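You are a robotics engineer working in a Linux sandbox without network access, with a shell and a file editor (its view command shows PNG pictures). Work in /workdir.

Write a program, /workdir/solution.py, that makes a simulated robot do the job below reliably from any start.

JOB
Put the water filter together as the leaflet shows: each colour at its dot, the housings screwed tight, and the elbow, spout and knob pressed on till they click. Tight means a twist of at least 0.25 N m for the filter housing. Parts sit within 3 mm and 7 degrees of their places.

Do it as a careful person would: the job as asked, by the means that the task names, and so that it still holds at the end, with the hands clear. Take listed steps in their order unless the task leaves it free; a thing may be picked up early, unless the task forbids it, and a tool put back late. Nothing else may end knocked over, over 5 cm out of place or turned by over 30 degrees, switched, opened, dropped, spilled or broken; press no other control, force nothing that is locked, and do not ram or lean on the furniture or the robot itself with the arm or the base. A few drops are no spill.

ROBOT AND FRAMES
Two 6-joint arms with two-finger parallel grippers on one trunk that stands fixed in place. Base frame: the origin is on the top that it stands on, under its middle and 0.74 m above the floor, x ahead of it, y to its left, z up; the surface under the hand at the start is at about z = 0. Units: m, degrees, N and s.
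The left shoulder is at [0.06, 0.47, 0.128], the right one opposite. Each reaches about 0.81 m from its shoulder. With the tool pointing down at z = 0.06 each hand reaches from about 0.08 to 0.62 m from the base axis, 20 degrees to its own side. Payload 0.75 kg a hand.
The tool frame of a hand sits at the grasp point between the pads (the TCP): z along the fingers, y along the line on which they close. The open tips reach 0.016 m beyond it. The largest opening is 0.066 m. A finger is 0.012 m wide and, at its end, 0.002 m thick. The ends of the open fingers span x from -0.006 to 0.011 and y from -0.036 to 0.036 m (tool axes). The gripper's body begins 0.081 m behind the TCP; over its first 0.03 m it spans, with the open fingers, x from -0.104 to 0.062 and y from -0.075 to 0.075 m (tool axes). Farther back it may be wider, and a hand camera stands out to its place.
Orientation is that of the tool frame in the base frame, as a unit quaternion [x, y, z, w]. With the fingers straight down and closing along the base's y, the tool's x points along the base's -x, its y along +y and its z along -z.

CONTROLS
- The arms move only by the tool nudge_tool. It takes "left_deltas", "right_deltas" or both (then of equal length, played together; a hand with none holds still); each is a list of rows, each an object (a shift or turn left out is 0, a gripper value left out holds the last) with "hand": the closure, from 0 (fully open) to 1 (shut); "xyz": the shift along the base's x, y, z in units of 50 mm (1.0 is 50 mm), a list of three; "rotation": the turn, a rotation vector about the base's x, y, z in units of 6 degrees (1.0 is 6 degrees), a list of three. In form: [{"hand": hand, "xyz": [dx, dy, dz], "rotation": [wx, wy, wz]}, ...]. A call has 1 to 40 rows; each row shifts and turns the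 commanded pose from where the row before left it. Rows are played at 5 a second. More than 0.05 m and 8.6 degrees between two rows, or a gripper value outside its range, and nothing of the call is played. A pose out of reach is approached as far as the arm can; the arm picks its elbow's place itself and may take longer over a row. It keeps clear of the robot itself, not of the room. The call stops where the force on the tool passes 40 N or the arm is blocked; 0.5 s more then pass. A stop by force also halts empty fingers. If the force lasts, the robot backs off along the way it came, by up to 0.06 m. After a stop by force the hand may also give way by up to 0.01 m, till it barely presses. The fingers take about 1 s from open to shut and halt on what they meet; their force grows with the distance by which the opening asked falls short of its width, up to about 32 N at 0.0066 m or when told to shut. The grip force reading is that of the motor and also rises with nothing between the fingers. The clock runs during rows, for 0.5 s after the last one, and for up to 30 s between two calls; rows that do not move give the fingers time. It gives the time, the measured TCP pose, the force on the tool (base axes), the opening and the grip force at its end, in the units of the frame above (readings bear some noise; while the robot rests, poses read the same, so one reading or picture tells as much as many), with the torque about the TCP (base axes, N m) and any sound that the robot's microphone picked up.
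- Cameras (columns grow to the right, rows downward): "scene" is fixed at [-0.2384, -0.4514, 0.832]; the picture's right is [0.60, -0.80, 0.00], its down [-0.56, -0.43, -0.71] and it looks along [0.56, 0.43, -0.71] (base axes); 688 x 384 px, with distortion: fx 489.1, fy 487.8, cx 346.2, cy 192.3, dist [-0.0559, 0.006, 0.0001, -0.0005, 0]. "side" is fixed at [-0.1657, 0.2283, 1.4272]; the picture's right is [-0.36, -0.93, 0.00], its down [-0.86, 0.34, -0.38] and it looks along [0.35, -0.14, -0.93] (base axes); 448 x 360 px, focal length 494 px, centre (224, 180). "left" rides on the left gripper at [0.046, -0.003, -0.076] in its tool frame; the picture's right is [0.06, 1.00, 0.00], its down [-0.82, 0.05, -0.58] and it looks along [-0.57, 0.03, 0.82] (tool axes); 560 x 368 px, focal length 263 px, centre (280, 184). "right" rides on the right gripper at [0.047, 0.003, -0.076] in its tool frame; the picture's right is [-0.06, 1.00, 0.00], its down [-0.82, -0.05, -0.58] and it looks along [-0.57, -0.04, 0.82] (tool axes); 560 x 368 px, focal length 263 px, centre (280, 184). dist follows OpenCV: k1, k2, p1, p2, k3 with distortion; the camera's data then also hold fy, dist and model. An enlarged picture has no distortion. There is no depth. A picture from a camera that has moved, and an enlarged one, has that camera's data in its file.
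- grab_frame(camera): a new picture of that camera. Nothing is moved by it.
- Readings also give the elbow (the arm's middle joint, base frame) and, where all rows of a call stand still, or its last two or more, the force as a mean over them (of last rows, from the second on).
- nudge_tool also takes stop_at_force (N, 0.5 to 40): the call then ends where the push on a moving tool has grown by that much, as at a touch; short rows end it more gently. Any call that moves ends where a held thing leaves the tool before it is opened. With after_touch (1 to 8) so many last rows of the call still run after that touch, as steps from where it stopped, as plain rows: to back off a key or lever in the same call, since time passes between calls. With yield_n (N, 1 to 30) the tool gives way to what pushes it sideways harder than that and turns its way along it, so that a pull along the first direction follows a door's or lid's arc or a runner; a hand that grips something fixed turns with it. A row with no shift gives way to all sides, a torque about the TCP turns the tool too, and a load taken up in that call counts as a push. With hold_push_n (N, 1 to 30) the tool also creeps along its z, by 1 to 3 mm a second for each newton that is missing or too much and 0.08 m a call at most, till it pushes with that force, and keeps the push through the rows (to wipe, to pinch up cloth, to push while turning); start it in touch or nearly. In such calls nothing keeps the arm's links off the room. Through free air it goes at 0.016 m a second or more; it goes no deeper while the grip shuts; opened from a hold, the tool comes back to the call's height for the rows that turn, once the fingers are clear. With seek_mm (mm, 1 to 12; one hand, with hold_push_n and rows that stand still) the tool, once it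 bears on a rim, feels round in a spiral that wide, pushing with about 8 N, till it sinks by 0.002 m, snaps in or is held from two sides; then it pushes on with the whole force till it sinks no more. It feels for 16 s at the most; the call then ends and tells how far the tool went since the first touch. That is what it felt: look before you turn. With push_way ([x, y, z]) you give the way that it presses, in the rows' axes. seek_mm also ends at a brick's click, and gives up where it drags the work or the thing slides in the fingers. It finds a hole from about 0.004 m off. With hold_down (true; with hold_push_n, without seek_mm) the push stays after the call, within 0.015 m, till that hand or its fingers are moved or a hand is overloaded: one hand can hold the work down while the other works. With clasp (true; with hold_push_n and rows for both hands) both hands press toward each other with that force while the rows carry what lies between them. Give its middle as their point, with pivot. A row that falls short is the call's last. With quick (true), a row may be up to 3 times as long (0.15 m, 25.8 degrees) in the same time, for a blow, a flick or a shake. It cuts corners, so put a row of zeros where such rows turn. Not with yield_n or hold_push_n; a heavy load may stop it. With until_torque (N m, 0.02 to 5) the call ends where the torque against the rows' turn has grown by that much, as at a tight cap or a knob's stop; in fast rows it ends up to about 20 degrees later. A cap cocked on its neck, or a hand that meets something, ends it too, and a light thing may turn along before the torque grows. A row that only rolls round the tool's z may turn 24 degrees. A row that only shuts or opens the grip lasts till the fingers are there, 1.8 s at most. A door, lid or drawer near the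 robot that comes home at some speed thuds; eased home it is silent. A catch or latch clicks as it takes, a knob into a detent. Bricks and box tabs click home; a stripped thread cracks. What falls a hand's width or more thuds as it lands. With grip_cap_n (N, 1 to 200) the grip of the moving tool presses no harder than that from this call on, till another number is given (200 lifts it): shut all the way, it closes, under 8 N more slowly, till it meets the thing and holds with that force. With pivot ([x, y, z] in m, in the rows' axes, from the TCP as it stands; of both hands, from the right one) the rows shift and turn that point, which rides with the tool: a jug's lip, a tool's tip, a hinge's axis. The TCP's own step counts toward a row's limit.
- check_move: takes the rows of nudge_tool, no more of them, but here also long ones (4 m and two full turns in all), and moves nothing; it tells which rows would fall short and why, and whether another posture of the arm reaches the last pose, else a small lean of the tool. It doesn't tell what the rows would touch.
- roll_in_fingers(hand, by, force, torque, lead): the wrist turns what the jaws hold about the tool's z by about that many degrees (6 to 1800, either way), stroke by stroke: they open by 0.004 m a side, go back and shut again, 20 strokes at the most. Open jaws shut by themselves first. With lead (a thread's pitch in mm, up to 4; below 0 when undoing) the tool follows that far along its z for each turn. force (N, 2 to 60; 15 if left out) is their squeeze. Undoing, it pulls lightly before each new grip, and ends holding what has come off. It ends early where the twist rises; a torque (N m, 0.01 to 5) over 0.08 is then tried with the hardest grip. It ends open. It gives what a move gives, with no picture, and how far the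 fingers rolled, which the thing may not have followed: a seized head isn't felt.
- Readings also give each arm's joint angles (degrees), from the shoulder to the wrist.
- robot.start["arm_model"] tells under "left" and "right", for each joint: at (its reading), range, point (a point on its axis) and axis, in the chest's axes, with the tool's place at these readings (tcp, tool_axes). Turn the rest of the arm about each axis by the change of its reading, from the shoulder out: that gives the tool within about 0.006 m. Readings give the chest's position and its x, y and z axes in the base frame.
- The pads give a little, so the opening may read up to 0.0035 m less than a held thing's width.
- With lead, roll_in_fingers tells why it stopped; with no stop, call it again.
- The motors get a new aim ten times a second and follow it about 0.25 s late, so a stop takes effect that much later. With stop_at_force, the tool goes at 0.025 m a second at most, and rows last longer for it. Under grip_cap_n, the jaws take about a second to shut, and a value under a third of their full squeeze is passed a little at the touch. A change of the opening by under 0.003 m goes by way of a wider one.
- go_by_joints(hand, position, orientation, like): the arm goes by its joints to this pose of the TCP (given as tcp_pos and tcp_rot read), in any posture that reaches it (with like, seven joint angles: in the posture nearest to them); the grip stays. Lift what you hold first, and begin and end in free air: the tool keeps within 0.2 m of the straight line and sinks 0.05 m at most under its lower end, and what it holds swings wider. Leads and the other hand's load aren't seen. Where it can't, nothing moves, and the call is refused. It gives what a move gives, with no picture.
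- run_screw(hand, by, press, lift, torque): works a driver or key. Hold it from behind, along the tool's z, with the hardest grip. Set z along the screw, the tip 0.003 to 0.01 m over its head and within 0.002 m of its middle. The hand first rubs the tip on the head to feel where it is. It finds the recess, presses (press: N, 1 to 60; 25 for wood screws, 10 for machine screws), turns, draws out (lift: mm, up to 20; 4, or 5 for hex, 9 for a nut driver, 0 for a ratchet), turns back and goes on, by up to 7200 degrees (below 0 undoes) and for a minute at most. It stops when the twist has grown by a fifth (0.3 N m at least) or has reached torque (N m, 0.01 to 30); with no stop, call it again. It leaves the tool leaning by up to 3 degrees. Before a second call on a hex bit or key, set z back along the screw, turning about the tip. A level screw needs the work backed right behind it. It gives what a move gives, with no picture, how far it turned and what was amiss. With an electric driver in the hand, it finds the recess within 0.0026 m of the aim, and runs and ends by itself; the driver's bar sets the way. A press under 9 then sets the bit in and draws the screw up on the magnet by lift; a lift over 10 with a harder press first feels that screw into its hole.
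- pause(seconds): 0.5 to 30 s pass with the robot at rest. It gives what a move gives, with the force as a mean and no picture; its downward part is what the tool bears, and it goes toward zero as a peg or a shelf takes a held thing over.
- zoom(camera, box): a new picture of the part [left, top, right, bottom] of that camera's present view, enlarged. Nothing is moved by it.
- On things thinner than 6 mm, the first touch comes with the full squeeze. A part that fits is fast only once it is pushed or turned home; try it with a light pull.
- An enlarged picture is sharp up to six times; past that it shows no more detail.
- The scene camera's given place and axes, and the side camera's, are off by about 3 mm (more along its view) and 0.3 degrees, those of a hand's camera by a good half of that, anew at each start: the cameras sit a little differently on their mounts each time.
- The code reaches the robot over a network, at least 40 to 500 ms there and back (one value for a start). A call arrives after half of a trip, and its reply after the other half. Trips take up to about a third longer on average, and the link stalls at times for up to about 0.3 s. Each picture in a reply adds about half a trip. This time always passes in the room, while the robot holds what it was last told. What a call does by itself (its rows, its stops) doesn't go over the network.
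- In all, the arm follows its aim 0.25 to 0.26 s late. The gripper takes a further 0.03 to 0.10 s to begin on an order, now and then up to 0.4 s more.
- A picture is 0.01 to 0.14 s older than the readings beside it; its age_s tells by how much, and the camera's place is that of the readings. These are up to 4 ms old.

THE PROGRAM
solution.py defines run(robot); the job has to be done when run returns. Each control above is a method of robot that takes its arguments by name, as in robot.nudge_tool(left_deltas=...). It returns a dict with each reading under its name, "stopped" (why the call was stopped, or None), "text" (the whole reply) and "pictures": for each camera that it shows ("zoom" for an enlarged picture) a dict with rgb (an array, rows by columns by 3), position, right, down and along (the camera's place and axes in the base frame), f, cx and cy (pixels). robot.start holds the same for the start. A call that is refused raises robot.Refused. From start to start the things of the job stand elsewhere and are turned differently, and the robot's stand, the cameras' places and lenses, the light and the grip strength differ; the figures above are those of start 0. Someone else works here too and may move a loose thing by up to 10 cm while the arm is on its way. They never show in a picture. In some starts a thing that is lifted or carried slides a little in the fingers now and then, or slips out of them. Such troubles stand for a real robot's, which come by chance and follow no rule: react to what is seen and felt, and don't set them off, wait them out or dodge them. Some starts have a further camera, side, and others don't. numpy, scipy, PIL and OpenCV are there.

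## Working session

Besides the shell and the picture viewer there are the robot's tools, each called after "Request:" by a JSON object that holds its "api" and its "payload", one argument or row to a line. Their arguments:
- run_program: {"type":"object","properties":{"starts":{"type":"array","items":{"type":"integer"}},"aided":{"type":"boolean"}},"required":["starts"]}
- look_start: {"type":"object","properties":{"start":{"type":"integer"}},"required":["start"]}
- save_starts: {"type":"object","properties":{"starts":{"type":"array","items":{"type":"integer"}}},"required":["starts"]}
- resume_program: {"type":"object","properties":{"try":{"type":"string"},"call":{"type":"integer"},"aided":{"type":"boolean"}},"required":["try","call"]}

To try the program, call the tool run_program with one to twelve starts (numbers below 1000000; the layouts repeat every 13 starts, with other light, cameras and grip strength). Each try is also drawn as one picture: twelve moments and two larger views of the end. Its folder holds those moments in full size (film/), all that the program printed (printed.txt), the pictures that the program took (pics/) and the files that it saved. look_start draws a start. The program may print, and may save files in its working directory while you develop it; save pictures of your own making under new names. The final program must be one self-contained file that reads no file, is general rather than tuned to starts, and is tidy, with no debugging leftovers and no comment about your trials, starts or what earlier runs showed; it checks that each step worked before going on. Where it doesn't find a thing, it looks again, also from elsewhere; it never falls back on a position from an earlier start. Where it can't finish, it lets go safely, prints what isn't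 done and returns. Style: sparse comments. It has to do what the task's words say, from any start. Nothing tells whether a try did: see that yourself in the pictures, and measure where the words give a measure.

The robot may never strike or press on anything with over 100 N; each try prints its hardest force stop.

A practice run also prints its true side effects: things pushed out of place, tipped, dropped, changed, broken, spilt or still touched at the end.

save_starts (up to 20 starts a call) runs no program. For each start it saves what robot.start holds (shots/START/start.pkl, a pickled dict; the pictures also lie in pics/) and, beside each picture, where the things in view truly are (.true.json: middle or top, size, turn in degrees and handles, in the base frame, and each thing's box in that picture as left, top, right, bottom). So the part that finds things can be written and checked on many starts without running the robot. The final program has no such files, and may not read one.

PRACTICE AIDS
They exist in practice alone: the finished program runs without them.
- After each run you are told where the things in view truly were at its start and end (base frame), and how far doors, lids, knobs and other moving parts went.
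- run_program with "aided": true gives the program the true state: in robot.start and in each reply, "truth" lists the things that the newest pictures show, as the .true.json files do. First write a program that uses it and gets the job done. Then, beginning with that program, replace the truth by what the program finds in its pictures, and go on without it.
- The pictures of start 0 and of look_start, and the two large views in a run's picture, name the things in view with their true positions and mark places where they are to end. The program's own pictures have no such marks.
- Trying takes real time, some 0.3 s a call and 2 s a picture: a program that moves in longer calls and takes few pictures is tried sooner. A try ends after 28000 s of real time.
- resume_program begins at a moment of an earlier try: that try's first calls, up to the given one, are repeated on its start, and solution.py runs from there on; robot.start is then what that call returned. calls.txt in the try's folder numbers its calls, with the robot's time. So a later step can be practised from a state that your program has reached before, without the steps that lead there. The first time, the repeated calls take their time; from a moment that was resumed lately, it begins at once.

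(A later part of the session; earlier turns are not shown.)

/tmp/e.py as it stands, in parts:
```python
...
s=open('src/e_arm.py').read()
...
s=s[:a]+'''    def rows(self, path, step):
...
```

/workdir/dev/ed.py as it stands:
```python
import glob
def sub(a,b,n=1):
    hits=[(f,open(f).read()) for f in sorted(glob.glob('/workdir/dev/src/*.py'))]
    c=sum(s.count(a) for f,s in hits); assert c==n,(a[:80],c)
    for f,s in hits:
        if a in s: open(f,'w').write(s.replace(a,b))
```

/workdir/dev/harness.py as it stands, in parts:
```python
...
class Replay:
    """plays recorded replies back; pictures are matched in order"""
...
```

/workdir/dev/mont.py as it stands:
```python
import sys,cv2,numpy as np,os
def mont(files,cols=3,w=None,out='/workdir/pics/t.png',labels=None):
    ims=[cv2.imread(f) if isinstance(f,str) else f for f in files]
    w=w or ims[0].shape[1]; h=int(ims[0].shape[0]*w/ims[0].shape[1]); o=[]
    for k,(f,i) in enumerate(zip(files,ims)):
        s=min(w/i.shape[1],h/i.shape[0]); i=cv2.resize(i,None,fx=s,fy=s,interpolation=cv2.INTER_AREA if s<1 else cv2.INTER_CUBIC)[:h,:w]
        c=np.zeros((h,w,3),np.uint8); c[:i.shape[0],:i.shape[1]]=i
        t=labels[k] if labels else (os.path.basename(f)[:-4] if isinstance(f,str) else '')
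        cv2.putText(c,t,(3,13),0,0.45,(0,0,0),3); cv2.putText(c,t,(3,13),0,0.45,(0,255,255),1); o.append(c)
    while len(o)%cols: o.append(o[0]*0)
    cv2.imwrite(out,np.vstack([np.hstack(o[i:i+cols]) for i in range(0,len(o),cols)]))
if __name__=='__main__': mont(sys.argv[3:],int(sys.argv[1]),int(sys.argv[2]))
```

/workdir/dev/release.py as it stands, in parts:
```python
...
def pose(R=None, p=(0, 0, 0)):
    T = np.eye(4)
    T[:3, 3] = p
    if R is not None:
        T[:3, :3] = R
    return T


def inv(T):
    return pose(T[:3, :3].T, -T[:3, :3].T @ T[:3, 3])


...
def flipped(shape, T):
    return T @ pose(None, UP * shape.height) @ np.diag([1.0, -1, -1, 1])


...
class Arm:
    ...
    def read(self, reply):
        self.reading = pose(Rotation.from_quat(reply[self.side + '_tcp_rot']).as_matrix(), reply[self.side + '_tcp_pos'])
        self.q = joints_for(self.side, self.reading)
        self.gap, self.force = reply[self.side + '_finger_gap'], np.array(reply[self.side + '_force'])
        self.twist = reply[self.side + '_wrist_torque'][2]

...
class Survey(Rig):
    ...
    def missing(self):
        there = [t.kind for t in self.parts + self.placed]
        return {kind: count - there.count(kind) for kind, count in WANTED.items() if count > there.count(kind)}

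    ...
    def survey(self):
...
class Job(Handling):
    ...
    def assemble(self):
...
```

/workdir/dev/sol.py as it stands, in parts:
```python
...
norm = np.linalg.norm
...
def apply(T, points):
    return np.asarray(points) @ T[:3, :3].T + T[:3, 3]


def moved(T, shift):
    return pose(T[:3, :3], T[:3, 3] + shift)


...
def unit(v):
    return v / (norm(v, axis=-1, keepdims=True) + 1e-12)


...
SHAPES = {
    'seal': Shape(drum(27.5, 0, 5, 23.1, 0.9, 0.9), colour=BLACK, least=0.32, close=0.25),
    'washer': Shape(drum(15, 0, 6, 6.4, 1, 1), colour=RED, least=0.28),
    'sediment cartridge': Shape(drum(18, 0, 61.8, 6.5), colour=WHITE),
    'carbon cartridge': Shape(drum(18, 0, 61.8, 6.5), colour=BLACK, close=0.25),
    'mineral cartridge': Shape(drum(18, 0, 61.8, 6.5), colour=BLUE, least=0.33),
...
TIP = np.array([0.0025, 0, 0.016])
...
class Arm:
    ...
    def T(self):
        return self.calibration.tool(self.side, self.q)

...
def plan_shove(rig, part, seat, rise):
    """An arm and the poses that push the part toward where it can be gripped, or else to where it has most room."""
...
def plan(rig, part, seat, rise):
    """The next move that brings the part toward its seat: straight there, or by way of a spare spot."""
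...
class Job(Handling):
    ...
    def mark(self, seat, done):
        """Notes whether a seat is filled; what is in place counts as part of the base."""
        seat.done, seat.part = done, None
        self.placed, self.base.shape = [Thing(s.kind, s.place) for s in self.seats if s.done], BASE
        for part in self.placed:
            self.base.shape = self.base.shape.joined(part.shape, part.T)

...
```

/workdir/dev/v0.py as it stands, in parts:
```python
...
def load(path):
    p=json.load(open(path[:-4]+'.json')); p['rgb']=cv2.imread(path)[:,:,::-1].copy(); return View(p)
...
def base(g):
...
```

```bash
cd /workdir/runs; for s in 40 41 42 43 44 46 47 48 50; do echo "== $s"; grep 'TROUBLE\|TESTDROP\|SHOVE' 041_start$s/out.txt | cut -c1-90 | sed 's/\[.*//' ; done; cd ../dev; cat src/f_rig.py
```

```text
== 40
430@439 TROUBLE the cap is not where it was 
516@527 TESTDROP housing 
518@529 TROUBLE test drop 
== 41
77@108 TROUBLE the seal is not where it was 
971@1303 TESTDROP spout 
973@1306 TROUBLE test drop 
== 42
318@508 TESTDROP sediment cartridge 
320@511 TROUBLE test drop 
360@574 TROUBLE the sediment cartridge is not where it was 
== 43
772@1050 TROUBLE no grip on the housing is within reach 
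784@1068 SHOVE right 
1071@1463 TESTDROP knob 
1073@1465 TROUBLE test drop 
== 44
115@141 TROUBLE the seal is not where it was 
1047@1333 TESTDROP elbow 
1049@1335 TROUBLE test drop 
== 46
167@207 TROUBLE the seal is not in its seat 
427@484 TROUBLE the cap is not where it was 
1027@1382 TESTDROP check valve 
1029@1385 TROUBLE test drop 
== 47
207@239 TROUBLE the washer is not where it was 
473@540 TESTDROP cap 
475@543 TROUBLE test drop 
939@1185 TROUBLE no grip on the housing is within reach 
951@1201 SHOVE right 
== 48
173@199 TROUBLE the right arm was stopped: stopped in row 27 (right hand): the held thing 
254@282 TESTDROP washer 
256@284 TROUBLE test drop 
983@1116 TROUBLE the housing does not go in 
1074@1193 TROUBLE the housing does not go in 
1176@1280 TROUBLE the housing does not go in 
1268@1360 TROUBLE the housing does not go in 
1303@1401 TROUBLE the right arm was stopped: stopped in row 7 (right hand): the held thing
1338@1447 TROUBLE the housing is not where it was 
1684@1865 TROUBLE the knob is the other way up 
== 50
87@114 TESTDROP seal 
89@116 TROUBLE test drop 
609@666 TROUBLE the right arm was stopped: stopped in row 14 (right hand): the held thing 
1070@1340 TESTDROP flow limiter 
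1072@1342 TROUBLE test drop 
# ---------------------------------------------------------------- the robot and what it knows of the table

TALLEST = 0.14
STAND = np.vstack([np.c_[along(np.zeros(3), (-0.14, 0, 0.75), 30), np.r_[0.045, 0.035, np.full(28, 0.025)]]]
                  + [np.c_[p * [1, 1, 0] + z * UP + r * circle(16), np.full(16, size)] for p in SHOULDER.values()
                     for z, r, size in ((0.01, 0.087, 0.02), (0.03, 0.04, 0.028), (0.08, 0.025, 0.03), (0.15, 0.015, 0.035))]
                  + [np.c_[along(p * [1, 1, 0.3], p * [1, 1, 0.3] - [0.21, 0, 0], 5), np.full(5, 0.06)] for p in SHOULDER.values()])


class Rig:
    def __init__(self, robot):
        self.robot, self.calibration = robot, Calibration()
        self.arms = {side: Arm(side, self) for side in SIDES}
        self.fixed = {name: View(picture, name, self.calibration) for name, picture in robot.start['pictures'].items()
                      if name in ('scene', 'side')}
        self.board = self.leaflet = self.base = self.busy = None
        self.floor = TALLEST
        self.parts, self.placed, self.gains, self.sounds = [], [], {}, ''
        self.lost, self.tried = [], []  # parts that were not where they seemed; tool poses that did not work

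    def call(self, name, **arguments):
        try:
            reply = getattr(self.robot, name)(**arguments)
        except self.robot.Refused as refusal:
            raise Trouble(f'{name} was refused: {refusal}') from None
        self.sounds += str(reply.get('heard', ''))
        if 'heard' in reply: self.note('HEARD', reply['heard']) #D
        if 'left_tcp_pos' in reply:
            for arm in self.arms.values():
                arm.read(reply)
                if arm.held:
                    arm.held.T = arm.T @ arm.grasp
        return reply

    def note(self, *words, view=None, thing=None): #D
        self.robot.note(*words, view=view, thing=thing, others=self.things()) #D
 #D
    def things(self, *without):
        return [t for t in [self.board, self.leaflet, self.base] + self.parts if t is not None and t not in without]

    def other(self, arm):
        return self.arms['left' if arm.side == 'right' else 'right']

    def obstacles(self, arm, *without):
        return Obstacles(self.board, self.things(self.board, arm.held, *without), self.other(arm).balls()[::2], self.floor)

    def picture(self, camera, box=None):
        if box is None:
            picture = self.call('grab_frame', camera=camera)['pictures'][camera]
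        else:
            picture = self.call('zoom', camera=camera, box=[float(b) for b in box])['pictures']['zoom']
        arm = self.arms.get(camera)
        view = View(picture, camera, self.calibration, arm and arm.mount)
        for other in self.arms.values():
            if other is arm:
                view.hide_fingers(arm.gap)
                view.hide_balls(other.balls()[:len(UPPER_BALLS)])
            else:
                view.hide_balls(other.balls())
        view.hide_balls(STAND)
        if box is None:
            view.balance(self.things())
            self.gains.setdefault(camera, []).append(view.gain)
        view.gain = np.median(self.gains[camera][-9:], 0)
        return view

    def tiles(self, camera, low, high, scale):
        """Enlarged pictures, at about scale px a metre, that cover a stretch of the table."""
        whole = self.fixed[camera]
        grid = np.mgrid[low[0]:high[0]:12j, low[1]:high[1]:20j, 0.03:0.03:1j].reshape(3, -1).T
        uv, depth = whole.project(grid)
        size = whole.size / np.clip(scale * np.median(depth) / whole.f, 1.05, 6)
        uv = np.clip(uv, 0, whole.size)
        first, last = np.maximum(uv.min(0) - 8, 0), np.minimum(uv.max(0) + 8, whole.size)
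        counts = np.ceil((last - first - 0.25 * size) / (0.75 * size)).astype(int)
        views = []
        for index in np.ndindex(*np.maximum(counts, 1)):
            share = np.where(counts > 1, np.array(index) / np.maximum(counts - 1, 1), 0.5)
            corner = np.clip(first + (last - first - size) * share, 0, whole.size - size)
            if (np.abs(uv - corner - size / 2) < 0.45 * size).all(1).any():
                views.append(self.picture(camera, np.r_[corner, corner + size]))
        return views

    def overview(self, low, high):
        return [view for camera in self.fixed for view in self.tiles(camera, low, high, 1100)]

    def travel(self, arm, goal):
        path = None if goal is None else arm.route(goal, self.obstacles(arm))
        if path is None:
            raise Trouble(f'the {arm.side} arm finds no free way')
        arm.follow(path, 0.02 if arm.held else 0.048)

    def park(self, arm, waist=0.0, lean=0.0):
        goal = np.array([waist * np.sign(SHOULDER[arm.side][1]), lean - 8, 85 - lean, 0, 100, 0]) * DEG
        if np.abs(goal - arm.q).max() > 8 * DEG:
            self.travel(arm, goal)

    def viewpoint(self, arm, spot, distance, turn=0.0, pitch=0.0, below=18.0):
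        """Joint angles that show the spot from that distance, about as wished; or None."""
        obstacles = self.obstacles(arm)
        aim = apply(arm.mount, (0, 0, 0)) + distance * rot_y(-below * DEG)[:, 2]
        changes = itertools.product((0, 20, -20, 45, -45, 90, -90, 135, -135), (0, 10, -10, 20, -20, 35, -35))
        for swing, lean in sorted(changes, key=lambda c: abs(c[0]) + 3 * abs(c[1])):
            R = downward(heading(spot - SHOULDER[arm.side]) + (turn + swing) * DEG, (pitch + lean) * DEG)
            q = arm.solve(pose(R, spot - R @ aim))
            if q is not None and q[2] > 35 * DEG and arm.clearance(q, obstacles) > 0.015:
                return q

    def look(self, arm, spot, distance, **wishes):
        q = self.viewpoint(arm, np.asarray(spot, float), distance, **wishes)
        if q is None:
            raise Trouble(f'the {arm.side} arm cannot look there')
        self.travel(arm, q)
        return self.picture(arm.side)

    def enlarged(self, view, spot, size):
        """A new picture from the same camera of what lies within size of the spot."""
        uv, depth = view.project(spot)
        box = view.size * np.clip(2 * size * view.f / depth / view.size[1], 1 / 6, 0.95)
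        corner = np.clip(uv - box / 2, 0, view.size - box)
        return self.picture(view.camera, np.r_[corner, corner + box])

    def sight_fingers(self, arm, view):
        """Corrects the hand camera's mount by where the fingertips show."""
        tool, cal = Thing('knob', self.calibration.tool(arm.side, view.q)), self.calibration
        tool.gap, middle = arm.gap, pose(None, tool.shape.middle)
        info = fit(tool, [view], [], 0.005, np.r_[[0.004] * 3, [0.01] * 3], make=FingerEdges)
        if tool.score > 0.55:
            seen = inv(view.T) @ tool.T @ middle
            noise = np.linalg.inv(info / 2 + np.diag([1e3] * 3 + [10] * 3)) + np.diag([0.3 * MM] * 3 + [0.5 * DEG] * 3) ** 2
            states = cal.camera[arm.side]
            cal.update(lambda x: log_pose(inv(seen) @ inv(arm.mount @ exp_pose(x[states])) @ middle), noise, [states], 30)
            view.refresh()
        return tool.score

    def sight_base(self, view, reach):
        """Fits the base in the view and lets the calibration learn from it; True if that went well."""
        cal = self.calibration
        view.refresh()
        base, others = self.base.at(cal.base_pose()), self.things(self.base)
        if reach > 0.008:
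            edges = Edges(view, base, others)
            if len(edges) < 40:
                return False
            shift = edges.best_shift(reach)[0] / view.f
            base.T = view.T @ pose(rot((-shift[1], shift[0], 0))) @ inv(view.T) @ base.T
            fit(base, [view], others, 0.008)
        info = fit(base, [view], others, 0.003)
        if sum(e.hits - 0.25 * len(e) for e in base.edges) < 10 or sum(map(len, base.edges)) < 50:
            return False
        middle = pose(None, BASE.middle)
        seen = inv(view.T) @ base.T @ middle
        lever = np.eye(6)
        lever[:3, 3:] = np.cross(np.eye(3), inv(seen)[:3, 3])
        noise = np.linalg.inv(info / 3 + np.diag([1e2] * 3 + [1] * 3)) + lever @ np.diag([0.3 * MM] * 3 + [0.07 * DEG] * 3) ** 2 @ lever.T
        states = [cal.camera[view.camera], cal.base] + ([] if view.q is None else [cal.offset[view.camera], cal.sag[view.camera]])
        good = cal.update(lambda x: log_pose(inv(seen) @ inv(view.pose_for(x)) @ cal.base_pose(x) @ middle), noise, states, 60)
        self.base.T = cal.base_pose()
        view.refresh()
        return good
```

```bash
cd /workdir/runs; for s in 43 47; do echo "== $s"; grep 'found housing\|PLAN housing\|TROUBLE no grip\|SHOVE' 041_start$s/out.txt | cut -c1-150 ; done; for s in 30 34; do echo "== $s"; grep 'found housing\|PLAN housing\|TROUBLE no grip\|SHOVE' 039_start$s/out.txt | cut -c1-150 ; done; grep -v ' trim \|  low \|  turn\|^ck' 041_start46/out.txt | grep -B14 -A14 'TROUBLE the seal is not in' | cut -c1-150; cd ../dev; cat build.sh; cat t25.py
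```

```text
== 43
76@83 found housing 0.67 [396.6,-346.6,55.8] 0.06
76@83 found housing 0.62 [402.3,-176.1,56.4] 0.14
76@83 found housing 0.58 [301.8,-468.8,25.5] 89.72
535@652 PLAN housing [0.,31.] right True 0.83 21.95 22.00 [402.3,-176.1,56.4]
651@844 PLAN housing [-85.,31.] right False 1.07 7.99 8.00 [396.6,-346.6,55.8]
670@874 PLAN housing [-85.,31.] left True 0.03 0.00 0.00 [221.3,59.8,56.5]
772@1050 TROUBLE no grip on the housing is within reach [382.2,91.4,156.6,66.] [374.3,-468.,283.3,66.2]
784@1068 found housing 0.69 [300.8,-468.9,24.8] 89.91
784@1068 SHOVE right [255.7,-469.6,19.7] [307.7,-468.8,19.7] [0.,0.,-1.]
802@1095 found housing 0.69 [350.7,-469.9,25.2] 89.73
802@1095 PLAN housing [85.,31.] right False 1.75 45.94 44.00 [350.7,-469.9,25.2]
824@1125 PLAN housing [85.,31.] right True 0.13 8.00 8.00 [419.5,-219.7,56.5]
== 47
70@77 found housing 0.71 [445.7,-173.2,56.] 0.08
70@77 found housing 0.69 [339.4,-452.5,24.5] 89.68
70@77 found housing 0.66 [444.2,-258.2,56.7] 0.12
678@780 PLAN housing [0.,31.] right True 1.47 28.92 29.00 [445.7,-173.2,56.]
811@980 PLAN housing [-85.,31.] right False 1.15 7.89 8.00 [444.2,-258.2,56.7]
830@1006 PLAN housing [-85.,31.] left True 0.13 8.00 8.00 [257.9,-1.7,56.5]
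939@1185 TROUBLE no grip on the housing is within reach [445.3,93.,161.,65.6] [367.2,-467.6,287.6,65.9]
951@1201 found housing 0.72 [338.6,-451.5,25.3] 89.89
951@1201 SHOVE right [333.9,-388.7,20.2] [337.8,-440.5,20.2] [0.,0.,-1.]
969@1228 found housing 0.73 [340.1,-496.2,24.3] 89.86
969@1228 PLAN housing [85.,31.] right False 2.01 46.08 44.00 [340.1,-496.2,24.3]
990@1254 PLAN housing [85.,31.] right True 0.39 15.00 15.00 [461.1,-279.2,56.5]
== 30
98@88 found housing 0.69 [396.8,-346.8,56.2] 0.08
98@88 found housing 0.68 [301.9,-469.6,25.4] 90.02
98@88 found housing 0.64 [402.2,-176.5,56.6] 0.08
563@664 PLAN housing [0.,31.] right True 0.83 22.05 22.00 [402.2,-176.5,56.6]
672@851 PLAN housing [-85.,31.] right False 1.07 8.08 8.00 [396.8,-346.8,56.2]
692@883 PLAN housing [-85.,31.] left True 0.03 0.00 0.00 [220.6,59.7,56.5]
792@1058 PLAN housing [85.,31.] right False 1.76 46.23 44.00 [301.9,-469.6,25.4]
815@1088 PLAN housing [85.,31.] right True 0.13 8.00 8.00 [482.9,-419.6,44.5]
== 34
88@76 found housing 0.67 [446.4,-174.,56.] 0.04
88@76 found housing 0.66 [444.7,-257.9,56.8] 0.08
88@76 found housing 0.61 [339.6,-452.8,24.9] 89.99
546@576 PLAN housing [0.,31.] right True 1.48 28.95 29.00 [444.7,-257.9,56.8]
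699@791 PLAN housing [-85.,31.] right False 1.15 7.97 8.00 [446.4,-174.,56.]
720@820 PLAN housing [-85.,31.] left True 0.13 8.00 8.00 [259.6,-1.4,56.5]
831@998 PLAN housing [85.,31.] right False 2.02 46.20 44.00 [339.6,-452.8,24.9]
857@1031 PLAN housing [85.,31.] right True 0.39 15.00 15.00 [460.1,-280.8,56.5]
131@168[14] seated seal 0.81 [0.26,-0.304,-0.369] [-0.9,-0.1,-0.]
131@168 DONE seal
131@168 PLAN seal [85.,31.] left True 0.47 15.36 8.00 [519.7,297.9,12.]
135@172[15] sight seal 0.66 [-0.7,0.5,0.3] z 9.99 tilt 23.17
138@174[16] sight seal 0.69 [-0.1,-0.2,-0.1] z 9.90 tilt 23.24
142@179 grip -0.02 [-1.1,-1.2,-1.1] [-2.3,-1.5,-2.6] gap 53.40 25.20
146@187[17] held seal 0.82 [-0.5,-0.1,0.1] [0.274,0.391,-0.048]
146@187[18] base 0.53 0.75 [0.1,0.,-0.1] [0.4,0.1,-1.7]
158@200 enter 0.22 [0.2,-0.8,9.2] 0.76 [-1.5,0.6,10.7]
160@200[19] held seal 0.47 [0.,-0.,0.8] [-1.2,5.1,2.6]
163@204 down 6.89 [-6.7,9.2,17.7]
166@207[20] base 0.56 1.54 [0.,0.1,0.3] [0.4,0.1,-1.7]
167@207[21] seated seal 0.76 [0.1,-0.1,6.2] [-11.2,7.1,0.]
Trouble: the seal is not in its seat.
167@207 TROUBLE the seal is not in its seat [398.1,36.,84.2,65.8] [374.3,-467.,284.2,65.7]
178@217[22] base 0.56 4.52 [0.,-0.1,0.7] [0.4,0.1,-1.7]
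179@217[23] seated seal 0.39 [-0.5,-0.3,3.6] [-5.7,3.,-0.]
187@229 found seal 0.80 [400.6,30.3,44.4] 12.55
190@232[24] base 0.67 1.89 [-0.,0.2,0.3] [0.4,0.1,-1.7]
191@232[25] seated seal 0.63 [0.907,0.399,-1.56] [-0.6,-0.4,0.]
191@232 DONE seal
194@234[26] base 0.62 3.11 [0.205,-0.144,0.278] [0.4,0.1,-1.7]
195@234[27] seated seal 0.60 [0.327,0.008,-0.953] [-0.6,-0.3,-0.]
195@234 DONE seal
195@234 PLAN seal [85.,31.] left True 0.54 3.77 15.00 [400.6,30.3,44.4]
199@238[28] sight seal 0.75 [-1.3,0.5,3.1] z 45.13 tilt 13.56
202@239[29] sight seal 0.68 [-0.,-0.,0.1] z 45.24 tilt 13.46
205@244 grip 0.58 [0.736,0.599,-0.437] [0.1,-0.1,-1.8] gap 53.10 24.10
209@247[30] held seal 0.82 [-0.4,-0.,-0.4] [0.486,0.047,-0.012]
#!/bin/bash
cat /workdir/dev/src/[a-z]_*.py > /workdir/dev/sol.py
grep -v '#D$' /workdir/dev/sol.py > /workdir/dev/release.py
"""smoke test: replays from checkpoints"""
import sol,harness,os,sys,traceback,io,contextlib
os.makedirs('/tmp/rp',exist_ok=True); os.chdir('/tmp/rp')
run=sys.argv[1]; rp=harness.Replay(run); full=rp.R
for n in map(int,sys.argv[2:]):
    rp.R=full[:n+90]; rp.i=n
    j=n
    while 'left_tcp_pos' not in full[j][2]: j-=1
    rp.start=harness.unpack(full[j][2])
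    rec=harness.Rec(rp); out=io.StringIO()
    with contextlib.redirect_stdout(out):
        try:
            job=harness.restore(f'{run}/ck/c{n}',rec); rp.i=n
            for s in job.seats: s.__dict__.setdefault('left',sol.THREAD)
            job.assemble()
        except SystemExit: pass
        except Exception: print(traceback.format_exc()[-700:])
    L=[l[:110] for l in out.getvalue().split('\n') if not any(w in l for w in(' trim ',' low ','Trouble:','ck c'))]
    print('==',n,*L[:7],*(['...']+L[-7:] if 'Error' in out.getvalue() else []),sep='\n')
```

```bash
cd /workdir/dev; ls ../runs/041_start43/ck ../runs/041_start47/ck | tr '\n' ' '; cat > t39.py <<'EOF'
from ds import *
import harness,sol,sys
for f,kind,near in (('041_start43/ck/c772.ck','housing',(.3,-.47,0)),('041_start47/ck/c939.ck','housing',(.34,-.45,0))):
    rig,n=pickle.load(open('/workdir/runs/'+f,'rb'))
    for t in rig.parts: t.shape=sol.SHAPES[t.kind]
    rig.mark(rig.seats[0],True)
    part=min([t for t in rig.parts if t.kind==kind],key=lambda t:norm(t.centre-near))
    seat=[s for s in rig.seats if s.kind==part.kind and not s.done][0]
    print(part.centre,part.axis)
    for k in range(7):
        t0=time.time(); move=plan(rig,part,rig.base.T@seat.place,seat.rise); print('plan',move.arm and move.arm.side,move.cost,time.time()-t0)
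        if move.arm: break
        t0=time.time(); arm,poses=plan_shove(rig,part,rig.base.T@seat.place,seat.rise); print(arm.side,apply(poses[2],TIP),apply(poses[-1],TIP),poses[0][:3,2],time.time()-t0)
        d=(poses[-1]-poses[2])[:3,3]; part.T=moved(part.T,d-.025*unit(d)); print(part.centre)
EOF
python t39.py
```

```text
../runs/041_start43/ck: c1026.ck c1057.ck c1073.ck c1091.ck c1112.ck c113.ck c1131.ck c1165.ck c144.ck c174.ck c204.ck c236.ck c259.ck c286.ck c323.ck c345.ck c376.ck c397.ck c433.ck c464.ck c503.ck c535.ck c570.ck c651.ck c670.ck c707.ck c772.ck c784.ck c789.ck c802.ck c824.ck c863.ck c927.ck c957.ck c987.ck  ../runs/041_start47/ck: c1028.ck c105.ck c1107.ck c1144.ck c1178.ck c1199.ck c1235.ck c1270.ck c1307.ck c142.ck c164.ck c202.ck c207.ck c221.ck c251.ck c280.ck c301.ck c334.ck c366.ck c399.ck c440.ck c460.ck c475.ck c519.ck c541.ck c560.ck c590.ck c623.ck c646.ck c678.ck c722.ck c811.ck c830.ck c871.ck c939.ck c951.ck c956.ck c969.ck c990.ck [ 0.302 -0.469  0.025] [ 0.013 -1.     0.005]
plan right 1.7405054508318127 0.46199584007263184
[ 0.339 -0.452  0.025] [ 0.072 -0.997  0.006]
plan right 2.014371543486922 0.4235546588897705
```

```bash
cd /workdir/dev; cat stress.py; cat devrun.py
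```

```text
import sys, os, time; sys.path.insert(0,'/workdir/dev')
import sol, harness
import numpy as np
DROPS={40:['housing'],41:['spout'],42:['sediment cartridge'],43:['knob'],44:['elbow'],45:['carbon cartridge'],46:['check valve'],
       47:['cap'],48:['washer'],49:['housing'],50:['seal','flow limiter'],51:['mineral cartridge','spout']}
def main(robot):
    s=int(os.getcwd().split('start')[-1].split('_')[0]); drops=list(DROPS.get(s,[])); t0=time.time()
    robot.start=dict(robot.start); robot.start['pictures']={k:v for k,v in robot.start['pictures'].items() if k!='side'}
    bring,plan,check,call=sol.Handling.bring,sol.plan,sol.Job.check_seat,sol.Rig.call
    state={'shove':s in(43,47),'alarm':s==40}
    def bring2(self,arm,T,rise):
        if arm.held.kind in drops and sol.ground(self.base,T[:3,3]):
            drops.remove(arm.held.kind)
            path=arm.route(arm.nearly(sol.moved(T@sol.inv(arm.grasp),sol.UP*(rise+arm.held.shape.slide))),self.obstacles(arm))
            arm.follow(path[:max(1,int(len(path)*(.55+.1*(s%4))))],0.02); self.note('TESTDROP',arm.held.kind,arm.held.centre*1e3)
            try: arm.grip(sol.opening(arm.held.shape)); arm.grip(0)
            except sol.Trouble: pass
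            raise sol.Trouble('test drop')
        return bring(self,arm,T,rise)
    def plan2(rig,part,seat,rise):
        if state['shove'] and part.kind=='housing' and abs(part.axis[2])<.3: return sol.Move()
        return plan(rig,part,seat,rise)
    shove=sol.Handling.shove
    def shove2(self,part): state['shove']=False; return shove(self,part)
    def check2(self,seat):
        if state['alarm'] and seat.done and seat.kind=='cap':
            state['alarm']=False; self.note('TESTALARM'); self.mark(seat,False); return False
        return check(self,seat)
    def call2(self,name,**k):
        if time.time()-t0>6200: raise RuntimeError('wall cap')
        return call(self,name,**k)
    sol.Handling.bring,sol.plan,sol.Handling.shove,sol.Job.check_seat,sol.Rig.call=bring2,plan2,shove2,check2,call2
    return sol.run(robot)
run = harness.logged(main)
import sys; sys.path.insert(0,'/workdir/dev')
import sol, harness
run = harness.logged(sol.run)
```

```bash
cd /workdir/dev; cat > e.py <<'EOF'
from ed import sub
sub("            if seat.tries > 18:","            if seat.tries > 24:")
sub("            seat.tries += 3\n","            seat.tries += 4\n")
EOF
python e.py; ./build.sh; cat > t40.py <<'EOF'
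from ds import *
import harness,sol,sys
rig,n=pickle.load(open('/workdir/runs/041_start49/ck/c818.ck','rb'))
for t in rig.parts: t.shape=sol.SHAPES[t.kind]
rig.mark(rig.seats[0],True)
part=min([t for t in rig.parts if t.kind=='housing'],key=lambda t:norm(t.centre-(.26,.06,0)))
seat=[s for s in rig.seats if s.kind==part.kind and not s.done][0]
for spot in ((.26,.06,.012),(.4,-.3,.012),(.44,-.22,.012),(.3,.3,.012),(.55,.35,0)):
    part.T=flipped(part.shape,pose(None,np.array(spot)))
    for k in range(5):
        t0=time.time(); move=plan(rig,part,rig.base.T@seat.place,seat.rise); print('plan',part.centre,part.axis,move.arm and move.arm.side,round(move.cost,2),move.final,round(time.time()-t0,1))
        if move.arm is None or move.final: break
        part.T=move.put@inv(move.take)@move.start.part.T
    print()
EOF
python t40.py; python -m pyflakes release.py; grep -n '#' release.py | grep -v '^[0-9]*:# -----' | cut -c1-170; awk 'length>150' release.py | wc -l
```

```text
plan [0.26  0.06  0.056] [ 0.  0. -1.] left 7.4 False 1.3
plan [0.14  0.12  0.027] [ 0.707 -0.707 -0.   ] right 1.85 False 0.6
plan [0.16  0.06  0.044] [0. 0. 1.] left 0.13 True 0.0

plan [ 0.4   -0.3    0.056] [ 0.  0. -1.] right 7.19 False 0.9
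plan [ 0.4   -0.3    0.039] [-0. -1. -0.] right 1.58 False 1.0
plan [0.26  0.06  0.056] [-0. -0.  1.] left 0.13 True 0.0

plan [ 0.44  -0.22   0.056] [ 0.  0. -1.] right 7.5 False 0.9
plan [ 0.42  -0.26   0.039] [-0.707  0.707 -0.   ] right 1.94 False 1.0
plan [0.26  0.    0.057] [0. 0. 1.] left 0.13 True 0.0

plan [0.3   0.3   0.056] [ 0.  0. -1.] left 7.18 False 0.8
plan [0.3   0.28  0.039] [-0.707 -0.707 -0.   ] left 1.62 False 0.4
plan [0.42  0.32  0.056] [-0. -0.  1.] left 0.13 True 0.0

plan [0.55  0.35  0.044] [ 0.  0. -1.] left 7.36 False 0.8
plan [0.44  0.34  0.039] [-0.707 -0.707 -0.   ] left 1.71 False 0.4
plan [0.46  0.28  0.057] [-0. -0.  1.] left 0.13 True 0.0

129:        self.slide = min(0.3 * self.height, 0.015)  # how far it may slide down in the fingers
244:TABLE_TOP = (-0.385, -0.6, 0), (0.375, 0.6, 0)  # from the board; walls stand at the second corner
262:SQUAT = ('knob', 'cap')  # only the mouth tells their ends apart
263:# Radii (mm) in and round the hollow of the foot; a housing's are all in it.
317:FOOT = 0.113, 0.082  # radius and height
361:# Spheres (x, y, z, r) that cover the links; the fingers' y counts outward from their pads.
614:        if self.shaded:  # in a corner, or by the hand itself
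1008:        self.lost, self.tried = [], []  # parts that were not where they seemed; tool poses that did not work
1570:# How far above its foot (mm) the fingers may take each part; the first is the best.
2026:TIGHT, TIGHT_ENOUGH = 0.34, 0.27  # N m beyond the wrist's own friction
2036:        self.part, self.lift, self.left = None, 0.0, THREAD  # a housing not yet tight, its height and the turn to go
2191:                if arm.gap > 0.002:  # shut fingers may stand within a ring
0
python3.13: No module named pyflakes
```

```bash
cd /workdir/dev; timeout 500 python t25.py /workdir/runs/041_start49 531 818 892 2>&1 | cut -c1-140; timeout 200 python t25.py /workdir/runs/041_start45 455 2>&1 | cut -c1-140
```

```text
Traceback (most recent call last):
  File "/workdir/dev/t25.py", line 4, in <module>
    run=sys.argv[1]; rp=harness.Replay(run); full=rp.R
                        ~~~~~~~~~~~~~~^^^^^
  File "/workdir/dev/harness.py", line 68, in __init__
    s.R=records('/workdir/runs/'+run); s.start=unpack(s.R[0][2]); s.i=0
        ~~~~~~~^^^^^^^^^^^^^^^^^^^^^^
  File "/workdir/dev/harness.py", line 32, in records
    with open(d+'/rec.pkl','rb') as f:
         ~~~~^^^^^^^^^^^^^^^^^^^
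FileNotFoundError: [Errno 2] No such file or directory: '/workdir/runs//workdir/runs/041_start49/rec.pkl'
Traceback (most recent call last):
  File "/workdir/dev/t25.py", line 4, in <module>
    run=sys.argv[1]; rp=harness.Replay(run); full=rp.R
                        ~~~~~~~~~~~~~~^^^^^
  File "/workdir/dev/harness.py", line 68, in __init__
    s.R=records('/workdir/runs/'+run); s.start=unpack(s.R[0][2]); s.i=0
        ~~~~~~~^^^^^^^^^^^^^^^^^^^^^^
  File "/workdir/dev/harness.py", line 32, in records
    with open(d+'/rec.pkl','rb') as f:
         ~~~~^^^^^^^^^^^^^^^^^^^
FileNotFoundError: [Errno 2] No such file or directory: '/workdir/runs//workdir/runs/041_start45/rec.pkl'
```

```bash
cd /workdir/dev; timeout 400 python t25.py 041_start49 531 818 892 2>&1 | cut -c1-140; timeout 150 python t25.py 041_start45 455 2>&1 | cut -c1-140; sed -n 28,80p harness.py
```

```text
==
531
546@642[1] base 0.71 1.96 [-0.,0.3,0.7] [0.404,0.013,-1.585]
547@642[2] seated housing 0.04 [2.5,0.9,-0.2] [1.1,-3.3,0.]
550@644[3] base 0.60 2.12 [0.2,-0.,0.3] [0.404,0.014,-1.586]
551@644[4] seated housing 0.09 [0.569,0.045,0.691] [-0.2,-0.9,0.]
555@651[5] base 0.71 1.20 [-0.1,0.3,-0.2] [0.404,0.014,-1.584]
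556@651[6] seated housing 0.07 [-0.6,1.1,1.3] [0.857,0.992,0.021]

==
818
820@1036 PLAN housing [-85.,31.] left True 0.13 8.00 8.00 [260.1,60.6,56.5]
825@1045[1] sight housing 0.48 [1.284,0.822,1.348] z 13.35 tilt 0.52
825@1045 TROUBLE the housing is the other way up [254.9,63.2,119.2,66.1] [369.4,-468.5,286.5,66.2]
828@1047 ASTRAY [1.1,-1.5,-30.] [0.1,0.,0.2] [-1.5,0.5,0.9]
830@1047 ASTRAY [1.1,-1.5,-30.] [0.1,0.,0.2] [-1.5,0.5,0.9]
832@1047 ASTRAY [-7.5,-4.1,-78.5] [0.2,0.,0.6] [-1.5,0.5,0.9]
834@1047 ASTRAY [-7.5,-4.1,-78.5] [0.2,0.,0.6] [-1.5,0.5,0.9]
==
892
898@1117[1] held housing 0.57 [0.,0.1,-0.1] [0.2,0.,-0.]
911@1131[2] base 0.70 0.42 [-0.1,0.1,0.1] [0.404,0.013,-1.584]
912@1131[3] seated cap 0.53 [0.6,1.6,-2.4] [-0.2,-0.3,-0.]
912@1131 DONE cap
916@1137[4] base 0.73 1.53 [-0.,0.2,-0.3] [0.404,0.014,-1.581]
917@1137[5] seated cap 0.07 [0.608,0.049,-1.498] [-0.7,-1.9,-0.3]
920@1140[6] base 0.67 3.40 [0.,-0.3,0.8] [0.404,0.014,-1.583]
==
455
457@0 PLAN mineral cartridge [85.,31.] left True 0.91 22.31 22.00 [494.8,341.7,30.5]
462@562[1] sight mineral cartridge 0.83 [-0.,-0.5,1.1] z 0.68 tilt 1.25
465@563[2] sight mineral cartridge 0.82 [-0.1,0.2,-0.4] z 0.26 tilt 1.21
469@568 grip -0.19 [3.2,-0.4,-0.2] [2.7,0.7,-1.8] gap 34.50 29.70
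473@577[3] held mineral cartridge 0.76 [-1.1,0.1,-0.1] [-0.,-0.6,-0.]
475@580 peek
475@580[4] base 0.63 3.22 [-0.,-0.1,0.3] [0.352,0.014,-1.569]
            r=getattr(s.robot,name)(**k); s.n+=1; s.last=r; s.clock=r.get('clock',s.clock); pickle.dump((name,k,pack(r)),s.f); s.f.flush(); return r
        return call
def records(d):
    out=[]
    with open(d+'/rec.pkl','rb') as f:
        while True:
            try: out.append(pickle.load(f))
            except Exception: return out
def save(obj,name,rig):
    r=rig.robot; rig.robot=None
    try: pickle.dump(obj,open(name,'wb'))
    finally: rig.robot=r
def logged(main):
    def run(robot):
        t=time.process_time()
        with open('out.txt','w',buffering=1) as f, contextlib.redirect_stdout(f):
            try: res=main(Rec(robot))
            except Exception: res=traceback.format_exc()[-600:]; print(traceback.format_exc())
        print(res,'cpu',round(time.process_time()-t))
    return run

def checkpoint(rig,name,quiet=False):
    for t in rig.things()+rig.lost+[rig.busy]:
        if t: t.edges=[]
    fixed=rig.fixed; rig.fixed={k:copy.copy(v) for k,v in fixed.items()}
    for v in rig.fixed.values(): v.rgb=v.hidden=None
    os.makedirs('ck',exist_ok=True); save((rig,rig.robot.n),'ck/'+name+'.ck',rig); rig.fixed=fixed; print('ck',name)
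def restore(path,robot):
    rig,n=pickle.load(open('/workdir/runs/'+path+'.ck','rb')); rig.robot=robot; robot.n=n
    import sol
    for t in rig.parts: t.shape=sol.SHAPES[t.kind]
    for t in rig.lost: t.shape=sol.SHAPES[t.kind]
    rig.mark(rig.seats[0],rig.seats[0].done)
    for a in rig.arms.values(): a.read(robot.start); a.sync()
    return rig

class Replay:
    """plays recorded replies back; pictures are matched in order"""
    Refused=Refused
    def __init__(s,run):
        s.R=records('/workdir/runs/'+run); s.start=unpack(s.R[0][2]); s.i=0
    def __getattr__(s,name):
        if name.startswith('__'): raise AttributeError(name)
        def call(**k):
            if name in('zoom','grab_frame'):
                s.i+=1
                while s.i<len(s.R) and s.R[s.i][0]!=name: s.i+=1
                if s.i>=len(s.R): raise SystemExit
            elif s.i+1>=len(s.R): raise SystemExit
            elif s.R[s.i+1][0]==name: s.i+=1
            return unpack(s.R[s.i][2])
        return call
```

```bash
cd /workdir/dev; cat > t41.py <<'EOF'
import harness,os,sys,time,builtins,symtable,importlib
src=open('release.py').read()
import release
def walk(t):
    for s in t.get_symbols():
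        if s.is_global() and s.is_referenced() and not hasattr(release,s.get_name()) and not hasattr(builtins,s.get_name()): print('undefined',t.get_name(),s.get_name())
    for c in t.get_children(): walk(c)
walk(symtable.symtable(src,'r','exec'))
import re
for n in dir(release):
    if not n.startswith('__') and len(re.findall(r'\b'+n+r'\b',src))<2: print('unused',n)
for n in re.findall(r'    def (\w+)',src):
    if not n.startswith('__') and len(re.findall(r'\b'+n+r'\b',src))<2: print('unused method',n)
for run in sys.argv[1:]:
    rp=harness.Replay(run); rp.R=rp.R[:150]
    job=release.Job(rp); t0=time.time()
    try:
        job.survey(); print(run,len(job.parts),job.missing(),time.time()-t0); job.assemble()
    except SystemExit: print([s.kind for s in job.seats if s.done])
EOF
timeout 550 python t41.py 039_start26 039_start31; grep -n "note\b\|progress\|open(\|pickle" release.py
```

```text
undefined top x
undefined top z
undefined top y
undefined top h
undefined top p
undefined top r
undefined top size
039_start26 20 {} 43.13136005401611
[]
039_start31 20 {} 25.782575845718384
['seal', 'seal']
```

```bash
cd /workdir; cp dev/release.py solution.py; cp dev/release.py release_042.py; python -c "import ast;ast.parse(open('solution.py').read())"
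du -sh runs; df -h /workdir | tail -1; free -m | head -2; pgrep -fa python | head
```

```text
15G	runs
/dev/vda        252G   17G   65G  21% /
               total        used        free      shared  buff/cache   available
Mem:            3984         417        2976          13         887        3567
```

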